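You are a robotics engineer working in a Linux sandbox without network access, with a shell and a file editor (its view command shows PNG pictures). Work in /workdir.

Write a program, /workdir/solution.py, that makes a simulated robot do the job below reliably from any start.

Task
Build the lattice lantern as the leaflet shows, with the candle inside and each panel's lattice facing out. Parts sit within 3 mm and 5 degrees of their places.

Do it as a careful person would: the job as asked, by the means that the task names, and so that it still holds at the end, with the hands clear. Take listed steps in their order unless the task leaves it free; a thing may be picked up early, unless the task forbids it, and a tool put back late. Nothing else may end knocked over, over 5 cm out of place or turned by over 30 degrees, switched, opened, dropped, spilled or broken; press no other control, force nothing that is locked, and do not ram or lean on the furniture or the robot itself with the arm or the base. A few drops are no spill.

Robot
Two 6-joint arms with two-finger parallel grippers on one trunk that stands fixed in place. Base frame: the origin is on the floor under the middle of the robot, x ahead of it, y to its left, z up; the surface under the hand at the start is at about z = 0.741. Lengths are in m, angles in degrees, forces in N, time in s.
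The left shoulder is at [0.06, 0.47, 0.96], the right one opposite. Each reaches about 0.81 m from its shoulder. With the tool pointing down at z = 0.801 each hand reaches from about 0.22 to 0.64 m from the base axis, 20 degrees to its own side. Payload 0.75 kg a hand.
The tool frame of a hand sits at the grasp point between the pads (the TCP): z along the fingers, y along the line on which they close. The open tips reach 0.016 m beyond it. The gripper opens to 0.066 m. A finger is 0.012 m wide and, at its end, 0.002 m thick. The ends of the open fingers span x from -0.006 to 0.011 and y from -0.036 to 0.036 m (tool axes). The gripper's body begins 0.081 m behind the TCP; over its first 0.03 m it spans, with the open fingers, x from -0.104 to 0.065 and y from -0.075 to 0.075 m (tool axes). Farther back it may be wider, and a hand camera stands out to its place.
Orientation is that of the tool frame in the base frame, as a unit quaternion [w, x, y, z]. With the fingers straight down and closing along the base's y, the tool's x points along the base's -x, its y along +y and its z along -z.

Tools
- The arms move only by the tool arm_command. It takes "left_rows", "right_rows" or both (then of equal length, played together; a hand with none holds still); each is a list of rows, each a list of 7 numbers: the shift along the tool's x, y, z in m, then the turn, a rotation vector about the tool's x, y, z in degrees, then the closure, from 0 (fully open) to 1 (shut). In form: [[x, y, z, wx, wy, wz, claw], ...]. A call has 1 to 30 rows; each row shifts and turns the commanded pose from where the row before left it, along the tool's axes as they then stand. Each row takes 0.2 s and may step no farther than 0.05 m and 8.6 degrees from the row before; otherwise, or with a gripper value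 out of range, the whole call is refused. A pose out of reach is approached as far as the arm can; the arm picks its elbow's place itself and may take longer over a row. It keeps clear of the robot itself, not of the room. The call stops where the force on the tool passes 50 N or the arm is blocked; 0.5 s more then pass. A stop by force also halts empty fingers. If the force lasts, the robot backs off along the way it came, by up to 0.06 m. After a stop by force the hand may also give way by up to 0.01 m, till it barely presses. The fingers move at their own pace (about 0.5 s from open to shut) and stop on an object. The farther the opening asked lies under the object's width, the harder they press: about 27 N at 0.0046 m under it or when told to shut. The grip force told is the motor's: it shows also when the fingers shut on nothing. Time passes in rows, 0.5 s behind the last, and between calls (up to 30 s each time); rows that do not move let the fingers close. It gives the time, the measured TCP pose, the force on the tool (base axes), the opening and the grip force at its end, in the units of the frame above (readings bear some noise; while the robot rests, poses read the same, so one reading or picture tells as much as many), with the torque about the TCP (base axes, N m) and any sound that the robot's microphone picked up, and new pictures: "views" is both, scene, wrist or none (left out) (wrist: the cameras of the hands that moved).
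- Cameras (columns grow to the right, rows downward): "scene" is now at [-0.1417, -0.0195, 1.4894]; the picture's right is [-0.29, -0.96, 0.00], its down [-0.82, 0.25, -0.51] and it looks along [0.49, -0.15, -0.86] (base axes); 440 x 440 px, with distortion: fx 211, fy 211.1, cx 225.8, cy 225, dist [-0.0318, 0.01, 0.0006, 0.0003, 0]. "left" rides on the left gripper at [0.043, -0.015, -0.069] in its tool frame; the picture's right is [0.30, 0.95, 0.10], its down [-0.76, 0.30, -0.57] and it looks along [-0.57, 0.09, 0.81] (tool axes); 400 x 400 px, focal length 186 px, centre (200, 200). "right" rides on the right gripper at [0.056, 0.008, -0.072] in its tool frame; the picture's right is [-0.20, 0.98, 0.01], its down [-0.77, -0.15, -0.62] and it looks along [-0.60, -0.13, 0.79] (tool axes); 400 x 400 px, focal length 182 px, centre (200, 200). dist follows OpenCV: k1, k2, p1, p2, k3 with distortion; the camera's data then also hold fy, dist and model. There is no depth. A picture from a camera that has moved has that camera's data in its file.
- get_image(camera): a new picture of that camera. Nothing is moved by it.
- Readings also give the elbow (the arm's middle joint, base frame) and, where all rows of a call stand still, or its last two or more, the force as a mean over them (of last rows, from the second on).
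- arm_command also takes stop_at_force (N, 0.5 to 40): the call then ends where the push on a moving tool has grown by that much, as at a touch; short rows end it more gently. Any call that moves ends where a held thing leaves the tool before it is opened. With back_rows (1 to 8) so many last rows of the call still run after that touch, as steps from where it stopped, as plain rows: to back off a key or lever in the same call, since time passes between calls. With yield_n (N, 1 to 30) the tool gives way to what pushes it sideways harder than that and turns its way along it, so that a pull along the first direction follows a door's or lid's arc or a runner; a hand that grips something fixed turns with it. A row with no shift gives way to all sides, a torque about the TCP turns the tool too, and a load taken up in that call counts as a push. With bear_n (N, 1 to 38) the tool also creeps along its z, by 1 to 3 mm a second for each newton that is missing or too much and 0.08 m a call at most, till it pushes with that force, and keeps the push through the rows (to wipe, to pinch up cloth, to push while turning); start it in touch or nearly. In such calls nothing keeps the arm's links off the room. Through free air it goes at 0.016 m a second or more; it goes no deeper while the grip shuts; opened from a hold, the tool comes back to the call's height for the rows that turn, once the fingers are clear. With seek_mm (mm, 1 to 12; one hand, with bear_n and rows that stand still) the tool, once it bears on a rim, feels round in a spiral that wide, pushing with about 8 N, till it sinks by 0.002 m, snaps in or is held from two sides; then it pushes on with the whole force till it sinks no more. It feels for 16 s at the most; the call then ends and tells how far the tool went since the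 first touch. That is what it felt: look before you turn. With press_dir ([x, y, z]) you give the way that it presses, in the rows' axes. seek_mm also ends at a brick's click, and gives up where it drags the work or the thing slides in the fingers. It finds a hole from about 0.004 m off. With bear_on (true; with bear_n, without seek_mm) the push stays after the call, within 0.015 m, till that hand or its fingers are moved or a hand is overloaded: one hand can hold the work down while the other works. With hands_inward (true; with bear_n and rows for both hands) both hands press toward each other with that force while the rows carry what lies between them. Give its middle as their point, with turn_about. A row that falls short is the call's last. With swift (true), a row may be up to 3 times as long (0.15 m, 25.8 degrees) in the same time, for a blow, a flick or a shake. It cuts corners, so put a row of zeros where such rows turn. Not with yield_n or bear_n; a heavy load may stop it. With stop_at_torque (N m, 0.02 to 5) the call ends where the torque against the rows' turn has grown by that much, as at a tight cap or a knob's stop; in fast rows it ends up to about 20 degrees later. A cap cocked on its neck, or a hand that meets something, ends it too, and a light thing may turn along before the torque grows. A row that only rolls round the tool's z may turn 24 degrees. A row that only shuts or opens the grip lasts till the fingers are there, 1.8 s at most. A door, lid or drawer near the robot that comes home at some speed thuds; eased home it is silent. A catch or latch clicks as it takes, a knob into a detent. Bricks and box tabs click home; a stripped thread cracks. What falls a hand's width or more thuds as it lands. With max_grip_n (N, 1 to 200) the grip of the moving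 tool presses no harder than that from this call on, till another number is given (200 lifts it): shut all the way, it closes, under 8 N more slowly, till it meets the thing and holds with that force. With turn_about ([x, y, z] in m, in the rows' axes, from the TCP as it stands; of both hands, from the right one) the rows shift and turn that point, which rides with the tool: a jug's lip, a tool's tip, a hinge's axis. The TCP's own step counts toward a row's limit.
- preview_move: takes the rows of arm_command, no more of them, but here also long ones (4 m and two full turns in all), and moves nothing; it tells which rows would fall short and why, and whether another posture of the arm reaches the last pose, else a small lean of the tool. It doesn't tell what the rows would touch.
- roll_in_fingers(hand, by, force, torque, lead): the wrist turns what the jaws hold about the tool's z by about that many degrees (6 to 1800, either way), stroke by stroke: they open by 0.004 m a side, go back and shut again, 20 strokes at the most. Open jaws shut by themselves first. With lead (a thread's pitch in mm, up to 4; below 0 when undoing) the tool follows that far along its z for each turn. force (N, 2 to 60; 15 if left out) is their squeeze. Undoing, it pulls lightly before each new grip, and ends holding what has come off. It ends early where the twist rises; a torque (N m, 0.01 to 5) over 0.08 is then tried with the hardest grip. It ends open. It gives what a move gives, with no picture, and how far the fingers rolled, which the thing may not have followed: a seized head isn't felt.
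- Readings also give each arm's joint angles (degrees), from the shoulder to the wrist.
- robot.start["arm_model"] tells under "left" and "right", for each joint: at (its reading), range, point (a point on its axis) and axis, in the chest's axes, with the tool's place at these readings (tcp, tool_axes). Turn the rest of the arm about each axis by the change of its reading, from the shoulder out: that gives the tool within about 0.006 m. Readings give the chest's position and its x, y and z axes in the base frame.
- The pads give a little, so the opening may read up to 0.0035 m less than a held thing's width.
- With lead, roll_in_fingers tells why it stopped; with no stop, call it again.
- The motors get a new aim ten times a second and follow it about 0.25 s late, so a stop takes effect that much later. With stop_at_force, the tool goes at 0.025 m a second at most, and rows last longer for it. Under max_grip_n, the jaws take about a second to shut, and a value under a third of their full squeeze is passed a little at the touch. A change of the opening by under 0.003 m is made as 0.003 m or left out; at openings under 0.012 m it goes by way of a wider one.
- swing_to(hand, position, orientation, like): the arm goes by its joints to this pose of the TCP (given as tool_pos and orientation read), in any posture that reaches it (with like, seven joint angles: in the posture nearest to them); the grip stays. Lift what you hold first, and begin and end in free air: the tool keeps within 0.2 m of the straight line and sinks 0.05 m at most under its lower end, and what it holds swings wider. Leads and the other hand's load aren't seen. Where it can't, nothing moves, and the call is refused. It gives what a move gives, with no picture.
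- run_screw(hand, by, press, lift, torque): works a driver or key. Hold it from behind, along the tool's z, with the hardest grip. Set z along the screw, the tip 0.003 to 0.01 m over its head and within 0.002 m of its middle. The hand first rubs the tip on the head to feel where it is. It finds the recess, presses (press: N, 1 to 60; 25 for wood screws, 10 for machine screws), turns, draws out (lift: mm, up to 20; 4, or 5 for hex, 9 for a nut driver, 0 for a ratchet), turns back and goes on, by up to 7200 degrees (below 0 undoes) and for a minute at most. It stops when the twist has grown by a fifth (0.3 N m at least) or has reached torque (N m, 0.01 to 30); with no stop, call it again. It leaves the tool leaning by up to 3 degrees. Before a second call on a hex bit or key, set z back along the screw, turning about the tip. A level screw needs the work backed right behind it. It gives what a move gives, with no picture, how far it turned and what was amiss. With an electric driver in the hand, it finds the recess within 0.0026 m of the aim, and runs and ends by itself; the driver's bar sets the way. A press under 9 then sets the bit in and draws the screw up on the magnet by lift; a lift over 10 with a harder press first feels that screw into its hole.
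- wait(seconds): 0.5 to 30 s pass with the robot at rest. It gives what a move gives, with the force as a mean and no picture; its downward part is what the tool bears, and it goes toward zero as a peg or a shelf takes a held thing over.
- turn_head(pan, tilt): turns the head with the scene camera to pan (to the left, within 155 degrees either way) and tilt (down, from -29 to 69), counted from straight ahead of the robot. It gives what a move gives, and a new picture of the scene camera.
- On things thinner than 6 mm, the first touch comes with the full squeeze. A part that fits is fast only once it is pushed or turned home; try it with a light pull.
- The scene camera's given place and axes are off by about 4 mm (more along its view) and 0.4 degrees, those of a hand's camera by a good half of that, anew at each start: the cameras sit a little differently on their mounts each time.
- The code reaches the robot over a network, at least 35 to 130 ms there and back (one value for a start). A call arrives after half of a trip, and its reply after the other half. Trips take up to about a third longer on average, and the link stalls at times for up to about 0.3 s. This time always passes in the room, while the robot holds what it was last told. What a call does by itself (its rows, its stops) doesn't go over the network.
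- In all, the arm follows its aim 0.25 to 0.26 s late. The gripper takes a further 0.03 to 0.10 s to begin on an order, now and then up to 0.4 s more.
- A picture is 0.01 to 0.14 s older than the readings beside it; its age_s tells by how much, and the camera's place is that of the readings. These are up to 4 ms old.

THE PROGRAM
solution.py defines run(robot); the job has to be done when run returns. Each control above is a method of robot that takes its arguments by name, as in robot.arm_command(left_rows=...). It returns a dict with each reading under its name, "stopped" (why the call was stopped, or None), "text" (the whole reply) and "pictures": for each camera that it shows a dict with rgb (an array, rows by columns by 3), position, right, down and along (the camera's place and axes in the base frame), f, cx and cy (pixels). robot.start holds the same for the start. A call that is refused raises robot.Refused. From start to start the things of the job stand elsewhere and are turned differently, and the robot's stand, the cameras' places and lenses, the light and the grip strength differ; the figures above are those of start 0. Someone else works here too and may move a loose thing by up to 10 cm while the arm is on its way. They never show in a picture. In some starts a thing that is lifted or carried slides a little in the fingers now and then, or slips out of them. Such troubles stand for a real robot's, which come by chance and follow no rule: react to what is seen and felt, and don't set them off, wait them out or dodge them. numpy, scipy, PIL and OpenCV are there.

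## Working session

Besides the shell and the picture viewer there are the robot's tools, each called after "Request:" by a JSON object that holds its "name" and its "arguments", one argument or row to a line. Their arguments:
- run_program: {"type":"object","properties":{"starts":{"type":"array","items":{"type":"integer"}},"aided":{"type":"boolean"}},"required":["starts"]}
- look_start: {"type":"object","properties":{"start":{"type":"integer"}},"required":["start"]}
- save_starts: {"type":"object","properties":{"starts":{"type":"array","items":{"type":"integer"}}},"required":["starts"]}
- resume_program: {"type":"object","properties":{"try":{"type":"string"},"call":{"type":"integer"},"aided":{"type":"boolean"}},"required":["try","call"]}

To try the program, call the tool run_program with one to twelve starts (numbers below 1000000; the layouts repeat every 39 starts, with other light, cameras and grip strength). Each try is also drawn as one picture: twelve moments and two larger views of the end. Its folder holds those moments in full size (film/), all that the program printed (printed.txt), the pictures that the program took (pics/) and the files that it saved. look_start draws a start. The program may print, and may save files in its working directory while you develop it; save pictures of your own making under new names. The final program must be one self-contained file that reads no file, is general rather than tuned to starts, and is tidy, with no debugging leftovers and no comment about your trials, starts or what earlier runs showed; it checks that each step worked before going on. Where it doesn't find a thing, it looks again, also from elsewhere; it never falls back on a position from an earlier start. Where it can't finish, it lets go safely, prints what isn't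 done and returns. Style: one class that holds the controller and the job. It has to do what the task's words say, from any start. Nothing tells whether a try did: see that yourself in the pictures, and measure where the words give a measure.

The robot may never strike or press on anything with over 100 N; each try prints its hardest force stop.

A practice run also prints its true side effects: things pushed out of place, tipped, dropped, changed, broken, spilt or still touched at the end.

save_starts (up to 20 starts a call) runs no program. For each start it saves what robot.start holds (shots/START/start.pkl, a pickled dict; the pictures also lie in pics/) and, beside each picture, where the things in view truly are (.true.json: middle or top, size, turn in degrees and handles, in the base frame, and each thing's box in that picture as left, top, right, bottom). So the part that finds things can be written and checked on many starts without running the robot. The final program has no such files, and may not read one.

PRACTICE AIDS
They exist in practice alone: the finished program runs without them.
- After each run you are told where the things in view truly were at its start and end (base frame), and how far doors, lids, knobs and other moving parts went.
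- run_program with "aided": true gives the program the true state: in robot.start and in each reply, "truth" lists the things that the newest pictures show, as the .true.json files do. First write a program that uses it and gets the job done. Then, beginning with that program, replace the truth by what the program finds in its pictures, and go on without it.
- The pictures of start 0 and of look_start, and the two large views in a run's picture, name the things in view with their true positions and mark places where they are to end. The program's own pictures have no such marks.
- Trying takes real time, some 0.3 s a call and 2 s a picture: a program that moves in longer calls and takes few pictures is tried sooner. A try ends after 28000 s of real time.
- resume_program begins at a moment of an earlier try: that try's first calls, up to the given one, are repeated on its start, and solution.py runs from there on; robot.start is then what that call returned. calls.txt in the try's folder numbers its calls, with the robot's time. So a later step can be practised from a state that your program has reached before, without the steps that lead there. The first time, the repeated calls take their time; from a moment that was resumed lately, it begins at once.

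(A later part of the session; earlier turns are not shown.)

```bash
cd /workdir; cat src/d_job.py
```

```text
    # ------------------------------------------------------------------------ finding the parts

    def adopt(self, picture, part):
        """Takes a lost part's place from a picture, if it shows there."""
        score, local, growth = self.detect(picture, part)
        if score > 0.08:
            part.local, part.home, part.misses, part.sightings = local, local, 0, 0
            self.doubt(part.states, np.sqrt(np.diag(self.on_table(part, 10, 4))), afresh=True)
            if self.covariance[1, 1] > 0.025 ** 2:
                self.correct(np.eye(len(self.covariance))[1] * growth)
                self.covariance[1, 1] = 0.02 ** 2
        return score > 0.08

    def recover(self, pictures, part, place):
        """Takes a fallen part's pose from several pictures of a place, if it shows there."""
        def evidence(local):
            part.local = local
            if part.kind in FACES:
                return self.pose(part)[:3, Z] @ (self.middle(part) - place)
            return sum(len(edges) * (edge_match(picture, view[None], edges)[0] - 0.12)
                       for picture, view, edges in self.sights(pictures, [part], 8))

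        part.sightings = part.misses = 0
        poses, found = self.landings(pictures, part, place), []
        while len(poses) and len(found) < 6:
            part.local = shift(z=-self.table) @ poses[0]
            poses = poses[length(apply(poses, self.hulls(part)[0]).mean(1) - self.middle(part)) > 0.02]
            score = self.refit(part, pictures, self.jolted(part), TWELFTHS[:None if part.kind == "post" else 1])
            clear = gaps(self.middle(part)[None], np.zeros(1), self.obstacles(skip=[part])) > 0
            found.append((score * clear, part.local))
        score, local = max(found, key=lambda item: item[0])
        turns = self.likenesses(part)
        part.local = max(local @ turns[[0, len(turns) // 2]], key=evidence) if score > CERTAIN else None
        return score > CERTAIN

    def likenesses(self, part):
        middle = shift(*self.hulls(part)[0].mean(0))
        return middle @ LIKENESSES[part.kind] @ inverse(middle)

    def jolted(self, part):
        """Covariance, in a part's own axes, of small shifts and of small turns about its middle."""
        moves = adjoint(shift(*self.hulls(part)[0].mean(0))) * spread(3, 3)
        return moves @ moves.T

    @staticmethod
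    def on_table(part, sliding, turning):
        """Covariance, in a part's own axes, of so many small moves on the table."""
        moves = np.kron(np.eye(2), part.local[:3, :3].T) * ON_TABLE * np.repeat([sliding, turning], 3)
        return moves @ moves.T

    def find(self, part, by_head):
        """Searches the table for a part: with the head, if that is still worth trying, then with the hands."""
        overview = self.look_from_head()
        part.local = part.parent = None
        for member in self.family(part):
            member.facing *= member.fitted
        places = [part.last_seen] * (part.last_seen is not None) + SEARCH_PLACES
        if not (by_head and self.adopt(overview, part) or any(self.seek(part, place) for place in places)):
            part.decoys = []
            raise RuntimeError(f"{part.name} is nowhere to be seen")
        self.map_room(overview)

    def seek(self, part, place):
        """Looks for a part round a place on the table, for a fallen one from all sides; tells whether it is there."""
        place = np.r_[place, self.table]
        arm, pictures = self.free_arm(place), []
        if not part.fallen:
            self.aim_camera(arm, place[None], 0.3, keep_out=self.low_air())
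            return self.adopt(self.look(arm), part)
        covered = [other for other in self.located() if length(self.middle(other.parent or other) - place) < 0.15]
        for _ in range(6):
            self.aim_camera(arm, place + box_points(box(120, 120, 30, 31), 0.06), 0.22, pictures, keep_out=self.low_air())
            pictures.append(self.look(arm, covered))
        return self.recover(pictures, part, place)

    def low_air(self):
        """The layer over the table in which parts may stand, as an obstacle."""
        return [(shift(z=self.table), box(2000, 2000, 0, 165))]

    def free_arm(self, point):
        """The empty hand that is nearest to a point, with the other one out of its way."""
        arm = self.nearest_arm(point)
        if arm.part:
            arm = self.other(arm)
        self.park(self.other(arm))
        return arm

    def survey(self):
        """Finds the parts and calibrates both arms on them."""
        roots = [part for part in self.parts if not part.parent]
        for part in roots:
            part.local = None
        for arm in self.arms:
            home = arm.shoulder @ links(self.parked(arm))[-1]
            self.read(self.robot.swing_to(hand=arm.name, position=home[:3, 3].tolist(), orientation=[0, 0, 1, 0]))
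            self.doubt(arm.states, ARM_ERRORS, afresh=True)
            arm.slack = np.zeros(6)
        picture = self.look_from_head()
        roots = [part for part in roots if self.adopt(picture, part) or part in self.stands]
        self.map_room(picture)
        for stand in self.stands:
            if stand.local is None:
                self.find(stand, by_head=False)
        for arm in self.arms:
            near = sorted(roots, key=lambda part: length(self.middle(part) - arm.shoulder[:3, 3]))[:4]
            self.park(self.other(arm))
            postures = []
            for part in [self.base, *near, self.base, *near[1:], self.base]:
                self.aim_camera(arm, self.outline(self.family(part), 25), 0.26, (), postures, self.low_air())
                picture = self.look(arm)
                if not part.sightings:
                    self.track(picture, part)
                postures.append(arm.joints)
            if self.base.misses:
                raise RuntimeError(f"the {arm.name} hand's pictures do not agree with each other")
        self.surveyed = True

    def agreement(self, members, pictures, prior=np.diag(spread(1, 1) ** 2)):
        """How well the pictures agree with the poses of some parts; what doesn't show cannot disagree."""
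        sights = self.sights(pictures, members, 25)
        return self.align(sights, np.pad(prior, (0, 1)))[1] if sights else 1

    def confirm(self, root, pictures):
        """Raises if the pictures show that a thing on the table, with all it carries, has been moved."""
        if self.agreement(self.family(root), pictures, self.on_table(root, 1, 1)) < CONVINCING:
            root.misses = MISSES
            raise RuntimeError(f"{root.name} is not where it was")

    def measure(self, root):
        """Measures a thing on the table from two sides, and seeks it if it is gone; gives the pictures."""
        for _ in range(4):
            sought = root.local is None or root.misses >= MISSES
            if sought:
                self.find(root, by_head=len(root.decoys) < 2 and not root.fallen)
            arm, pictures = self.free_arm(self.middle(root)), []
            for _ in range(2):
                self.aim_camera(arm, self.outline(self.family(root)[1:] or [root]), 0.17, pictures)
                pictures.append(self.look(arm, self.family(root)))
            turns = self.likenesses(root)[:None if sought and root in self.stands else 1]
            prior, needed = (self.jolted(root), CERTAIN) if root.fallen else (self.on_table(root, 5, 5), CONVINCING)
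            if self.refit(root, pictures, prior, turns) > needed:
                self.track(pictures[-1], root)
                if not root.misses:
                    root.decoys = []
                    return pictures
            elif sought:
                root.decoys.append(self.middle(root)[:2])
            root.misses = MISSES
        raise RuntimeError(f"{root.name} cannot be made out")

    def inspect(self, parts):
        """Measures resting parts of one family, from more sides till it is clear how they stand; gives the clear ones."""
        pictures = self.measure(parts[0].parent or parts[0])
        arm = pictures[0].camera
        unclear = [part for part in parts if not self.is_read(part) or self.agreement([part], pictures) < CERTAIN]
        while (unclear := [part for part in unclear if not self.make_out(part, pictures)]) and len(pictures) < 7:
            self.aim_camera(arm, self.outline(unclear[:1]), 0.17, pictures)
            pictures.append(self.look(arm, unclear))
        if len(unclear) == len(parts):
            raise RuntimeError(f"it cannot be told which way {unclear[0].name} faces")
        return [part for part in parts if part not in unclear]

    def make_out(self, part, pictures):
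        """Measures how a part sits in its stand and reads its faces; tells whether that is clear now."""
        part.facing, turns = np.zeros(2), QUARTERS[:None if part.kind == "post" else 1]
        if part.parent and self.refit(part, pictures, np.diag(PLAY[part.parent.kind] ** 2), turns) <= CONVINCING:
            if len(self.sights(pictures, [part], 25)) > 3:
                self.lose(part)
                raise RuntimeError(f"{part.name} has left its place")
            return False
        for picture in pictures if part.kind in FACES else ():
            self.read_faces(picture, part)
        return self.is_read(part)

    # ------------------------------------------------------------------------ gripping

    def holds(self, arm, part):
        return abs(arm.opening + MM - self.widths(part)).min() < 3 * MM

    def grip(self, arm, part, grasp, skew=0.0):
        """Brings the open hand over a part and shuts it; gives the grasp that it has truly got."""
        def tool(back=0.0):
            return skewed(self.pose(part) @ grasp, skew, self.jaws(part)) @ shift(z=-back)

        self.set_opening(arm, max(self.jaws(part), 0 if part.arm else 0.04))
        self.travel(arm, self.solve(arm, tool(STAND_OFF)))
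        if part.arm:
            self.measure_held(part)
        else:
            root = part.parent or part
            self.doubt(root.states, np.sqrt(np.diag(self.on_table(root, 1, 1))))
            self.confirm(root, [self.look(arm)])
        self.set_opening(arm, self.jaws(part))
        for back, tolerance in ((25, 2), (8, 2), (0, 0.8)):
            self.settle(arm, tool(back * MM), (tool() @ PINCH)[:3, 3], tolerance * MM)
        missed = between(tool() @ PINCH, self.tool(arm) @ PINCH)
        if length(missed[:3]) < 4 * MM:
            self.set_opening(arm, 0)
            if self.holds(arm, part) or skew and arm.opening > 3 * MM:
                missed = between(self.pose(part) @ grasp @ PINCH, self.tool(arm) @ PINCH)
                return grasp @ PINCH @ twist(missed * [1, 0, 1, 0, 1, 0]) @ inverse(PINCH)
        self.let_go(arm, part)
        part.fumbles.append(grasp)
        if len(part.fumbles) > 1 and not part.arm and part not in self.stands:
            self.lose(part)
        raise RuntimeError(f"the {arm.name} hand has missed {part.name}")

    def attach(self, arm, part, grasp):
        part.arm, part.parent, part.local, part.fitted, arm.part = arm, None, inverse(grasp), False, part
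        self.doubt(part.states, spread(1.5, 1.5), afresh=True)

    def let_go(self, arm, part):
        """Opens the fingers a little and draws the hand back along them."""
        arm.part = None
        self.set_opening(arm, self.jaws(part))
        self.glide(arm, self.tool(arm) @ shift(z=-STAND_OFF))

    def check_hold(self, arm):
        """Raises, and marks the part as lost, if it has left the fingers."""
        part = arm.part
        if part and not self.holds(arm, part):
            arm.part = None
            self.lose(part)
            raise RuntimeError(f"{part.name} has slipped out of the fingers")

    def lose(self, part):
        part.fitted, part.fallen, part.last_seen = False, True, self.middle(part)[:2]
        part.arm = part.parent = part.local = None

    def pick(self, arm, part, grasp, skew):
        stand, lift = part.parent, self.lift(part)
        self.park(self.other(arm))
        self.attach(arm, part, self.grip(arm, part, grasp, skew))
        if stand:
            self.doubt(stand.states, 2 * ON_TABLE)
        self.glide(arm, shift(z=lift) @ self.tool(arm))
        self.check_hold(arm)

    def measure_held(self, part):
        """Measures, with both hands' cameras, how a part sits in the fingers; gives the pictures."""
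        self.check_hold(part.arm)
        pictures = [self.look(arm, [part]) for arm in (self.other(part.arm), part.arm)]
        for slip in (3, 10):
            moves = adjoint(inverse(part.local) @ PINCH) * spread((slip, 0.6, slip), (1, slip, 1))
            score, part.misses = self.refit(part, pictures, moves @ moves.T), 0
            self.track(pictures[0], part)
            if score > CONVINCING and not part.misses:
                break
        if score <= CONVINCING:
            raise RuntimeError(f"{part.name} cannot be made out in the fingers")
        self.track(pictures[1], part)
        return pictures

    def hand_over(self, part, taker, grasp, meeting):
        giver = part.arm
        self.park(taker)
        self.travel(giver, self.solve(giver, meeting @ inverse(part.local)))
        self.aim_camera(taker, self.outline([part]), 0.17)
        self.measure_held(part)
        self.attach(taker, part, self.grip(taker, part, grasp))
        self.let_go(giver, part)
        self.check_hold(taker)

    def set_down(self, part, keep_out=()):
        """Puts a held part on a free place of the table, lying if the grasp allows it."""
        arm, others = part.arm, self.obstacles(skip=[part]) + list(keep_out)
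        self.park(self.other(arm))
        x, y, yaws = combinations(np.arange(0.24, 0.6, 0.03), SIDE[arm.name] * np.arange(-0.1, 0.6, 0.03),
                                  np.arange(12) * 30 * DEG)
        lying = RESTS[part.kind][0]
        rests = [shift(z=-apply(lying, self.hulls(part)[0])[:, Z].min()) @ lying] + [shift()] * (part.kind in FACES)
        places = np.vstack([shift(x, y, self.table) @ turn(Z, yaws) @ rest for rest in rests])
        tools = places @ inverse(part.local)
        joints = self.solve(arm, np.array([tools, shift(z=LIFT) @ tools @ shift(z=-STAND_OFF)]))
        costs = (strain(joints).max(0) + 0.2 * length(joints[0] - arm.joints) + 5 * length(places[:, :2, 3] - HANDY_PLACE)
                 - 300 * self.margin(part, places, others) + 10 * (np.arange(len(places)) >= len(x)))
        hand = hand_balls(self.jaws(part))
        usable = (index for batch in np.array_split(np.argsort(costs)[:np.isfinite(costs).sum()], 20) if len(batch)
                  for index in batch[self.clearance(arm, joints[0, batch], hand, others) > 0])
        place = places[next(usable, costs.argmin())]
        self.travel(arm, self.solve(arm, shift(z=LIFT) @ place @ inverse(part.local)))
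        for height in (0.01, -MM):
            self.glide(arm, shift(z=height) @ place @ inverse(part.local))
        part.arm, part.local = None, shift(z=-self.table) @ place
        self.doubt(part.states, np.sqrt(np.diag(self.on_table(part, 3, 3))), afresh=True)
        self.let_go(arm, part)

    def put_aside(self, part, keep_out):
        self.measure(part)
        costs = self.pickings(part)
        if np.isinf(costs.min()):
            raise RuntimeError(f"{part.name} cannot be taken out of the way")
        skew, hand, grasp = np.unravel_index(costs.argmin(), costs.shape)
        self.pick(self.arms[hand], part, self.grasps(part)[0][grasp], SKEWS[skew])
        self.set_down(part, keep_out)

    def nudge(self, panel):
        """Drags a panel that lies too flat to be pinched, with the shut fingers on its face, till an edge stands out."""
        start, middle, others, moves = panel.local, self.middle(panel), self.obstacles(skip=[panel]), []
        for step in np.vstack([TUMBLES[:, :3, X] * distance for distance in (0.025, 0.04)]):
            panel.local = start @ shift(*step)
            sheet = apply(self.pose(panel), box_points(self.hulls(panel)[0] * [1, 0, 1], 3 * MM))
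            if gaps(sheet, np.zeros(1), others) > -1.5 * MM:
                moves.append((self.pickings(panel).min() + 50 * length(step), self.middle(panel) - middle))
        panel.local = start
        cost, move = min(moves, key=lambda item: item[0], default=(np.inf, np.zeros(3)))
        yaws, tilts = combinations(np.arange(0, 360, 15) * DEG, np.arange(-48, 49, 12) * DEG)
        strokes = np.array([fingertips_at(middle + share * move + [0, 0, rise], yaws, tilts)
                            for share, rise in ((0, LIFT), (0, FINE), (0, 0), (1, 0), (1, LIFT))])
        arm = self.free_arm(middle)
        joints = self.solve(arm, strokes)
        gap = np.min([self.clearance(arm, stage, hand_balls(0, FINE), others) for stage in joints], 0)
        costs = np.where(gap > 0, cost + strain(joints).max(0) + abs(tilts), np.inf)
        if np.isinf(costs.min()):
            raise RuntimeError(f"{panel.name} lies where it cannot be taken")
        self.set_opening(arm, 0)
        self.travel(arm, joints[0, costs.argmin()])
        self.settle(arm, strokes[1, costs.argmin()], middle, MM)
        self.glide(arm, strokes[2:, costs.argmin()], 4 * MM, catch_up=0)
        self.lose(panel)

    def slide(self, stand):
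        """Slides the base or the rack to a better place, or clears the way for that; tells whether there is one."""
        move = self.better_place(stand)
        if move and move.arm.part:
            self.set_down(move.arm.part)
        elif move and move.in_way:
            self.put_aside(move.in_way[0], [(pose, self.hulls(stand)[0]) for pose in move.way])
        elif move:
            self.drag(stand, move.arm, move.grasp, move.way[1:])
        return bool(move)

    def drag(self, stand, arm, grasp, way):
        self.park(self.other(arm))
        grasp, start = self.grip(arm, stand, grasp), self.pose(stand)
        try:
            for pose in way:
                self.glide(arm, pose @ grasp, 0.006)
                if not self.holds(arm, stand):
                    raise RuntimeError(f"{stand.name} has slipped out of the fingers")
        finally:
            stand.local = stand.local @ twist(between(start, self.tool(arm) @ inverse(grasp)) * (ON_TABLE > 0))
            self.doubt(stand.states, 4 * ON_TABLE)
            self.let_go(arm, stand)
        self.measure(stand)

    # ------------------------------------------------------------------------ fitting

    def above(self, part, heights):
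        """Poses of a part at these heights over its seat."""
        return self.pose(self.base) @ part.seat @ shift(z=heights)

    def offset(self, part):
        return between(self.above(part, 0), self.pose(part))

    def lower(self, part, heights, pace=0.012, catch_up=0.75):
        self.glide(part.arm, self.above(part, heights) @ inverse(part.local), pace, catch_up)

    def watch(self, part):
        """Measures a held part against the lantern."""
        self.doubt(self.base.states, ON_TABLE)
        pictures = self.measure_held(part)
        self.confirm(self.base, pictures)
        return pictures

    def pass_ledge(self, part, ledge, aside):
        """Tries once to lower a part past heights at which it can catch; if it lands on a rim, it is raised again.

        The aim lies this far aside. Gives how far off the part has landed, or None if it is in.
        """
        aims = self.above(part, ledge[[0, 0, -1]] + np.array([4, 1, -5.5]) * MM) @ shift(*aside)
        self.settle(part.arm, aims[0] @ inverse(part.local), aims[0, :3, 3], 0.8 * MM)
        self.glide(part.arm, aims[1:] @ inverse(part.local), 2 * MM)
        landing = self.offset(part)
        if landing[Z] < ledge[-1] - ENTERED:
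            self.watch(part)
            if self.offset(part)[Z] < ledge[-1] - ENTERED:
                return None
        self.lower(part, ledge[0] + 7 * MM, catch_up=0)
        self.watch(part)
        return landing[:2]

    def sink(self, part):
        """Lowers a part into its seat, ledge by ledge and stage by stage, as far as the fingers have room."""
        arm, depths = part.arm, np.linspace(0, 1.5 * SLIDE * (part.kind == "panel"), 7)
        room = self.clearance(arm, self.solve(arm, self.above(part, depths) @ inverse(part.local)),
                              hand_balls(self.jaws(part), FINE), self.obstacles(arm))
        depth, aside, misses, snags = depths[room.clip(None, 5 * MM).argmax()], np.zeros(2), 0, 0
        ledges = np.array(HANDLING[part.kind].ledges) * MM * self.scale
        while (height := self.offset(part)[Z]) > depth + (1.5 + 0.5 * snags) * MM:
            if misses >= 12 or snags >= 5:
                raise RuntimeError(f"{part.name} does not go into its seat")
            ahead = ledges[height > ledges[:, -1] - ENTERED]
            if len(ahead):
                landing = self.pass_ledge(part, ahead[0], aside)
                if landing is not None:
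                    misses += 1
                    aside = self.random.normal(-0.3 * landing.clip(-2 * MM, 2 * MM), 0.12 * MM * min(misses, 7))
                continue
            aim = max(height - 0.02, depth - (1.5 + 2 * snags) * MM)
            self.lower(part, aim, 4 * MM, catch_up=0.75 * (height < ledges.min() - 0.015))
            stuck = self.offset(part)[Z] > max(aim, depth) + 6 * MM
            snags += stuck or aim < depth
            if stuck:
                self.lower(part, self.offset(part)[Z] + 3 * MM, catch_up=0)
                self.watch(part)

    def insert(self, part):
        """Brings a held part over its seat, lowers it in under the other hand's camera and lets it go."""
        arm, helper, mouth = part.arm, self.other(part.arm), self.mouth(part.kind)
        self.park(helper)
        self.travel(arm, self.solve(arm, self.above(part, mouth + HOVER) @ inverse(part.local)))
        swept = self.solve(arm, self.above(part, np.linspace(0, mouth, 3)) @ inverse(part.local))
        rim = box_points(self.hulls(part)[0] * [1, 1, 0], 0.02)
        self.aim_camera(helper, thinned(np.vstack(apply(self.above(part, mouth + np.array([MM, 0.014])), rim)), 40),
                        0.11 + 0.4 * np.ptp(rim[:, X]), postures=part.watched_from,
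                        keep_out=[item for joints in swept for item in self.arm_boxes(arm, joints)])
        part.watched_from.append(helper.joints)
        self.watch(part)
        try:
            self.lower(part, mouth + 7 * MM)
            self.watch(part)
            self.sink(part)
        except RuntimeError:
            self.reviewed = False
            if arm.part:
                self.lower(part, mouth + HOVER, catch_up=0)
            raise
        part.arm, part.parent, part.local = None, self.base, part.seat.copy()
        self.doubt(part.states, PLAY["base"], afresh=True)
        self.let_go(arm, part)
        self.doubt(self.base.states, 2 * ON_TABLE)
        self.check_seat(part, [self.look(camera, [part]) for camera in (helper, arm)])

    def check_seat(self, part, pictures):
        """Measures whether a part sits in its seat, and looks from more sides before it says no."""
        for _ in range(3):
            seen = self.refit(part, pictures, np.diag(PLAY["base"] ** 2)) > CONVINCING
            error = between(part.seat, part.local) * [part.kind != "panel", 1, 1, 1, 1, part.kind != "candle"]
            part.fitted = bool(seen and length(error[:3]) < 3 * MM and length(error[3:]) < 4 * DEG)
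            if part.fitted:
                part.local = part.seat @ twist(error.clip(-SEATED, SEATED))
                self.doubt(part.states, SEATED, afresh=True)
                return
            arm = self.free_arm(self.middle(part))
            self.aim_camera(arm, self.outline([part]), 0.17, pictures)
            pictures = pictures[-2:] + [self.look(arm, [part])]
        if not seen:
            self.lose(part)
        raise RuntimeError(f"{part.name} does not sit in its seat")

    # ------------------------------------------------------------------------ the job

    def undone(self):
        """The parts that are still to be fitted, in the leaflet's order."""
        return [part for kind in ORDER for part in self.all_of(kind) if not part.fitted]

    def fit_next(self):
        """Fits one more part, or makes room for it."""
        for stand in self.stands:
            if (stand.local is None or stand.misses >= MISSES) and (stand is self.base or self.family(stand)[1:]):
                self.measure(stand)
        if not self.family(self.base)[1:] and self.slides < 8 and self.slide(self.base):
            self.slides += 1
            return
        parts = [arm.part for arm in self.arms if arm.part]
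        if parts and parts[0].kind != self.undone()[0].kind:
            self.set_down(parts.pop())
        if not parts:
            parts = [part for part in self.undone() if part.kind == self.undone()[0].kind]
            parts = [part for part in parts if part.parent is None or part.parent is self.base][:1] or parts
            parts = self.inspect(parts)
            if parts[0].parent and parts[0].parent.kind == "rack":
                self.slide(parts[0].parent)
        route = self.next_route(parts)
        if not route and parts[0].kind == "panel" and not (parts[0].parent or parts[0].arm):
            self.nudge(parts[0])
            raise RuntimeError(f"{parts[0].name} had no free edge")
        if not route:
            raise RuntimeError(f"{parts[0].name} cannot be brought to a seat")
        part, part.seat = route.part, route.seat
        for arm, grasp, meeting in route.legs:
            if meeting is not None:
                self.hand_over(part, arm, grasp, meeting)
            elif not part.arm:
                self.pick(arm, part, grasp, route.skew)
        self.insert(part)
        self.reviewed = bool(self.undone())

    def review(self):
        """Checks that all that has been fitted still sits in its seat."""
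        pictures = self.measure(self.base)
        for part in self.family(self.base)[1:]:
            if part.fitted and self.agreement([part], pictures) < CONVINCING:
                self.check_seat(part, pictures)
        self.reviewed = True

    def next_step(self):
        for arm in self.arms:
            self.check_hold(arm)
        if not self.surveyed:
            self.survey()
        elif not self.reviewed:
            self.review()
        else:
            self.fit_next()

    def attempt(self, step, *arguments):
        """Runs a step and tells whether it worked."""
        try:
            step(*arguments)
        except (RuntimeError, self.robot.Refused) as trouble:
            print(f"Trouble: {trouble}")
            return False
        return True

    def build(self):
        troubles = 0
        while (self.undone() or not self.reviewed) and troubles < PATIENCE:
            troubles += not self.attempt(self.next_step)
        for arm in self.arms:
            if self.attempt(self.check_hold, arm) and arm.part:
                self.attempt(self.set_down, arm.part)
        for arm in self.arms:
            self.attempt(self.park, arm)
        if self.undone():
            print("Not fitted:", ", ".join(part.name for part in self.undone()))


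def run(robot):
    LanternBuilder(robot).build()
```

Request:
{"name": "run_program", "arguments": {
  "starts": [2,7,12,22]
}}

```text
start 2: the program crashed; ended at 7109 s after 1789 calls; force stops 0; side effects: none; picture: runs/022_start2/film.png
truly, at the start (base frame, m): lantern base middle [0.439, 0.037, 0.755], turned 111.0 degrees; grooved post middle [0.533, 0.254, 0.832], turned -91.0 degrees; grooved post middle [0.607, 0.269, 0.832], turned 12.0 degrees; grooved post middle [0.549, 0.18, 0.832], turned 179.0 degrees; grooved post middle [0.622, 0.196, 0.832], turned -77.0 degrees; lattice panel middle [0.378, -0.18, 0.812], turned 91.0 degrees; lattice panel middle [0.438, -0.179, 0.812], turned 91.0 degrees; lattice panel middle [0.497, -0.178, 0.812], turned 91.0 degrees; lattice panel middle [0.557, -0.177, 0.812], turned 91.0 degrees; battery candle middle [0.297, -0.172, 0.763], turned -155.0 degrees; top rail middle [0.524, -0.308, 0.75], turned 14.0 degrees; top rail middle [0.452, 0.292, 0.75], turned 54.0 degrees; dark handle bar middle [0.34, 0.335, 0.755], turned -105.0 degrees; post holder middle [0.578, 0.225, 0.758], turned -78.0 degrees; panel holder middle [0.468, -0.179, 0.758], turned -89.0 degrees
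truly, at the end (base frame, m): lantern base middle [0.36, -0.023, 0.755], turned 96.0 degrees; grooved post middle [0.514, 0.25, 0.833], turned -78.0 degrees; grooved post middle [0.564, 0.259, 0.823], turned 12.0 degrees; grooved post middle [0.421, -0.073, 0.825], turned 96.0 degrees; grooved post middle [0.41, 0.038, 0.825], turned -175.0 degrees; lattice panel middle [0.378, -0.18, 0.812], turned 91.0 degrees; lattice panel middle [0.438, -0.179, 0.812], turned 91.0 degrees; lattice panel middle [0.497, -0.178, 0.812], turned 91.0 degrees; lattice panel middle [0.557, -0.177, 0.812], turned 91.0 degrees; battery candle middle [0.36, -0.024, 0.781], turned -116.0 degrees; top rail middle [0.524, -0.308, 0.75], turned 14.0 degrees; top rail middle [0.452, 0.292, 0.75], turned 54.0 degrees; dark handle bar middle [0.34, 0.335, 0.755], turned -105.0 degrees; post holder middle [0.579, 0.224, 0.758], turned -78.0 degrees; candleholder middle [0.393, -0.471, 0.766], turned -88.0 degrees; candleholder middle [0.545, -0.52, 0.772], turned -135.0 degrees
truly, parts that move: display tray left wall turns from 90 (shut) to 0 (open) degrees: -0 at the start, -0 to -0 on the way, -0 at the end; display tray left ear turns from 90 (shut) to 0 (open) degrees: -0 at the start, -0 to -0 on the way, -0 at the end
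240 Trouble: post 2 has slipped out of the fingers
417 Trouble: post 2 is nowhere to be seen
541 Trouble: post 2 is nowhere to be seen
667 Trouble: post 2 is nowhere to be seen
993 Trouble: post 2 is nowhere to be seen
1116 Trouble: post 2 is nowhere to be seen
1306 Trouble: post 2 is nowhere to be seen
1617 Trouble: post 2 cannot be made out
WATCHDOG

start 7: the program ran to its end; ended at 2070 s after 907 calls; force stops 0; side effects: none; picture: runs/022_start7/film.png
truly, at the start (base frame, m): lantern base middle [0.398, 0.089, 0.743], turned -160.0 degrees; grooved post middle [0.423, 0.325, 0.815], turned -23.0 degrees; grooved post middle [0.493, 0.314, 0.815], turned -176.0 degrees; grooved post middle [0.412, 0.256, 0.815], turned 171.0 degrees; grooved post middle [0.481, 0.244, 0.815], turned -99.0 degrees; lattice panel middle [0.353, -0.157, 0.797], turned 107.0 degrees; lattice panel middle [0.407, -0.14, 0.797], turned 107.0 degrees; lattice panel middle [0.461, -0.124, 0.797], turned 107.0 degrees; lattice panel middle [0.514, -0.107, 0.797], turned 107.0 degrees; battery candle middle [0.548, 0.075, 0.751], turned 42.0 degrees; top rail middle [0.308, 0.37, 0.739], turned -94.0 degrees; top rail middle [0.373, -0.345, 0.739], turned 67.0 degrees; dark handle bar middle [0.421, 0.402, 0.743], turned 179.0 degrees; post holder middle [0.452, 0.285, 0.746], turned -99.0 degrees; panel holder middle [0.434, -0.132, 0.746], turned -73.0 degrees; leaflet middle [0.716, 0.074, 0.87], turned -86.0 degrees
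truly, at the end (base frame, m): lantern base middle [0.353, 0.019, 0.743], turned -162.0 degrees; grooved post middle [0.387, 0.085, 0.809], turned -162.0 degrees; grooved post middle [0.32, -0.046, 0.809], turned 18.0 degrees; grooved post middle [0.42, -0.014, 0.809], turned 108.0 degrees; grooved post middle [0.288, 0.053, 0.809], turned -72.0 degrees; lattice panel middle [0.338, 0.069, 0.809], turned -162.0 degrees; lattice panel middle [0.403, 0.036, 0.809], turned 108.0 degrees; lattice panel middle [0.304, 0.003, 0.809], turned 108.0 degrees; lattice panel middle [0.37, -0.03, 0.809], turned 18.0 degrees; top rail middle [0.403, 0.036, 0.871], turned 108.0 degrees; top rail middle [0.304, 0.003, 0.871], turned 108.0 degrees; dark handle bar middle [0.354, 0.02, 0.879], turned 18.0 degrees; candleholder middle [0.319, -0.512, 0.757], turned -85.0 degrees; candleholder middle [0.422, -0.514, 0.757], turned -120.0 degrees; post holder middle [0.45, 0.284, 0.746], turned -102.0 degrees; display tray left wall middle [0.331, -0.593, 0.734], turned to -0.0 degrees (shut 90.0, open 0.0)
truly, parts that move: display tray left wall turns from 90 (shut) to 0 (open) degrees: -0 at the start, -0 to -0 on the way, -0 at the end; display tray left ear turns from 90 (shut) to 0 (open) degrees: -0 at the start, -0 to -0 on the way, -0 at the end
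173 Trouble: post 3 has slipped out of the fingers
533 Trouble: panel 2 has slipped out of the fingers
563 Trouble: panel 2 had no free edge
695 Trouble: rail 2 has slipped out of the fingers
796 Trouble: handle 1 has slipped out of the fingers
fitted 12

start 12: the program ran to its end; ended at 2124 s after 900 calls; force stops 0; side effects: none; picture: runs/022_start12/film.png
truly, at the start (base frame, m): lantern base middle [0.482, 0.046, 0.748], turned 5.0 degrees; grooved post middle [0.436, 0.37, 0.822], turned 116.0 degrees; grooved post middle [0.506, 0.387, 0.822], turned 117.0 degrees; grooved post middle [0.453, 0.299, 0.822], turned -72.0 degrees; grooved post middle [0.524, 0.316, 0.822], turned 0.0 degrees; lattice panel middle [0.348, -0.133, 0.803], turned 98.0 degrees; lattice panel middle [0.406, -0.126, 0.803], turned 98.0 degrees; lattice panel middle [0.464, -0.118, 0.803], turned 98.0 degrees; lattice panel middle [0.521, -0.111, 0.803], turned 98.0 degrees; battery candle middle [0.404, 0.154, 0.756], turned 167.0 degrees; top rail middle [0.292, 0.091, 0.743], turned 51.0 degrees; top rail middle [0.307, 0.3, 0.743], turned 142.0 degrees; dark handle bar middle [0.356, -0.338, 0.748], turned 65.0 degrees; panel holder middle [0.435, -0.122, 0.751], turned -82.0 degrees; post holder middle [0.48, 0.343, 0.751], turned -76.0 degrees
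truly, at the end (base frame, m): lantern base middle [0.345, 0.023, 0.748], turned 19.0 degrees; grooved post middle [0.312, -0.046, 0.816], turned 19.0 degrees; grooved post middle [0.276, 0.056, 0.816], turned -71.0 degrees; grooved post middle [0.414, -0.01, 0.816], turned 109.0 degrees; grooved post middle [0.378, 0.092, 0.816], turned -161.0 degrees; lattice panel middle [0.396, 0.041, 0.816], turned 109.0 degrees; lattice panel middle [0.327, 0.074, 0.816], turned -161.0 degrees; lattice panel middle [0.294, 0.005, 0.816], turned -71.0 degrees; lattice panel middle [0.363, -0.028, 0.816], turned 19.0 degrees; top rail middle [0.294, 0.005, 0.881], turned 109.0 degrees; top rail middle [0.396, 0.041, 0.881], turned -71.0 degrees; dark handle bar middle [0.345, 0.023, 0.889], turned 19.0 degrees; candleholder middle [0.396, -0.461, 0.76], turned -51.0 degrees; post holder middle [0.478, 0.344, 0.751], turned -76.0 degrees; candleholder middle [0.52, -0.454, 0.762], turned -34.0 degrees; display tray left wall middle [0.458, -0.536, 0.738], turned to -0.0 degrees (shut 90.0, open 0.0)
truly, parts that move: display tray left wall turns from 90 (shut) to 0 (open) degrees: -0 at the start, -0 to -0 on the way, -0 at the end
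330 Trouble: post 2 has slipped out of the fingers
419 Trouble: panel 1 has slipped out of the fingers
678 Trouble: rail 1 has slipped out of the fingers
818 Trouble: handle 1 has slipped out of the fingers
fitted 12

start 22: the program ran to its end; ended at 3361 s after 1487 calls; force stops 0; side effects: none; picture: runs/022_start22/film.png
truly, at the start (base frame, m): lantern base middle [0.561, 0.171, 0.759], turned -110.0 degrees; grooved post middle [0.517, 0.413, 0.829], turned 96.0 degrees; grooved post middle [0.584, 0.404, 0.829], turned 6.0 degrees; grooved post middle [0.508, 0.346, 0.829], turned -179.0 degrees; grooved post middle [0.575, 0.337, 0.829], turned 164.0 degrees; lattice panel middle [0.432, -0.101, 0.811], turned 87.0 degrees; lattice panel middle [0.486, -0.104, 0.811], turned 87.0 degrees; lattice panel middle [0.54, -0.107, 0.811], turned 87.0 degrees; lattice panel middle [0.594, -0.109, 0.811], turned 87.0 degrees; battery candle middle [0.304, 0.113, 0.767], turned -156.0 degrees; top rail middle [0.571, 0.496, 0.755], turned -10.0 degrees; top rail middle [0.412, 0.131, 0.755], turned -88.0 degrees; dark handle bar middle [0.503, -0.245, 0.759], turned 136.0 degrees; post holder middle [0.546, 0.375, 0.762], turned -98.0 degrees; panel holder middle [0.513, -0.105, 0.762], turned -93.0 degrees; candleholder middle [0.272, -0.4, 0.77], turned -89.0 degrees
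truly, at the end (base frame, m): lantern base middle [0.359, 0.031, 0.759], turned -63.0 degrees; grooved post middle [0.291, 0.053, 0.823], turned -63.0 degrees; grooved post middle [0.381, 0.099, 0.823], turned -153.0 degrees; grooved post middle [0.427, 0.009, 0.823], turned 117.0 degrees; grooved post middle [0.337, -0.037, 0.823], turned 27.0 degrees; lattice panel middle [0.336, 0.075, 0.822], turned -153.0 degrees; lattice panel middle [0.314, 0.008, 0.822], turned -62.0 degrees; lattice panel middle [0.382, -0.013, 0.822], turned -153.0 degrees; lattice panel middle [0.404, 0.054, 0.822], turned 117.0 degrees; top rail middle [0.382, -0.014, 0.883], turned 27.0 degrees; top rail middle [0.336, 0.076, 0.883], turned -153.0 degrees; dark handle bar middle [0.359, 0.031, 0.891], turned -63.0 degrees; candleholder middle [0.429, -0.368, 0.777], turned -79.0 degrees; candleholder middle [0.272, -0.4, 0.77], turned -89.0 degrees; display tray left wall middle [0.346, -0.506, 0.75], turned to -0.0 degrees (shut 90.0, open 0.0); display tray left ear middle [0.454, -0.466, 0.75], turned to -0.0 degrees (shut 90.0, open 0.0)
truly, parts that move: display tray left wall turns from 90 (shut) to 0 (open) degrees: -0 at the start, -0 to -0 on the way, -0 at the end; display tray left ear turns from 90 (shut) to 0 (open) degrees: -0 at the start, -0 to -0 on the way, -0 at the end; display tray inner wall turns from 90 (shut) to 0 (open) degrees: -0 at the start, -0 to -0 on the way, -0 at the end
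188 Trouble: post 4 has slipped out of the fingers
223 Trouble: it cannot be told which way post 4 faces
243 Trouble: it cannot be told which way post 4 faces
262 Trouble: it cannot be told which way post 4 faces
376 Trouble: post 4 cannot be made out in the fingers
444 Trouble: post 4 does not sit in its seat
785 Trouble: panel 2 has slipped out of the fingers
817 Trouble: panel 2 had no free edge
995 Trouble: rail 2 has slipped out of the fingers
1061 Trouble: handle 1 has slipped out of the fingers
1093 Trouble: the right arm was stopped: stopped in row 9 (right hand): the held thing left the tool; the commanded pose is now the measured one
1093 Trouble: handle 1 has slipped out of the fingers
1229 Trouble: handle 1 does not go into its seat
1312 Trouble: handle 1 does not go into its seat
1408 Trouble: handle 1 does not go into its seat
fitted 12
```

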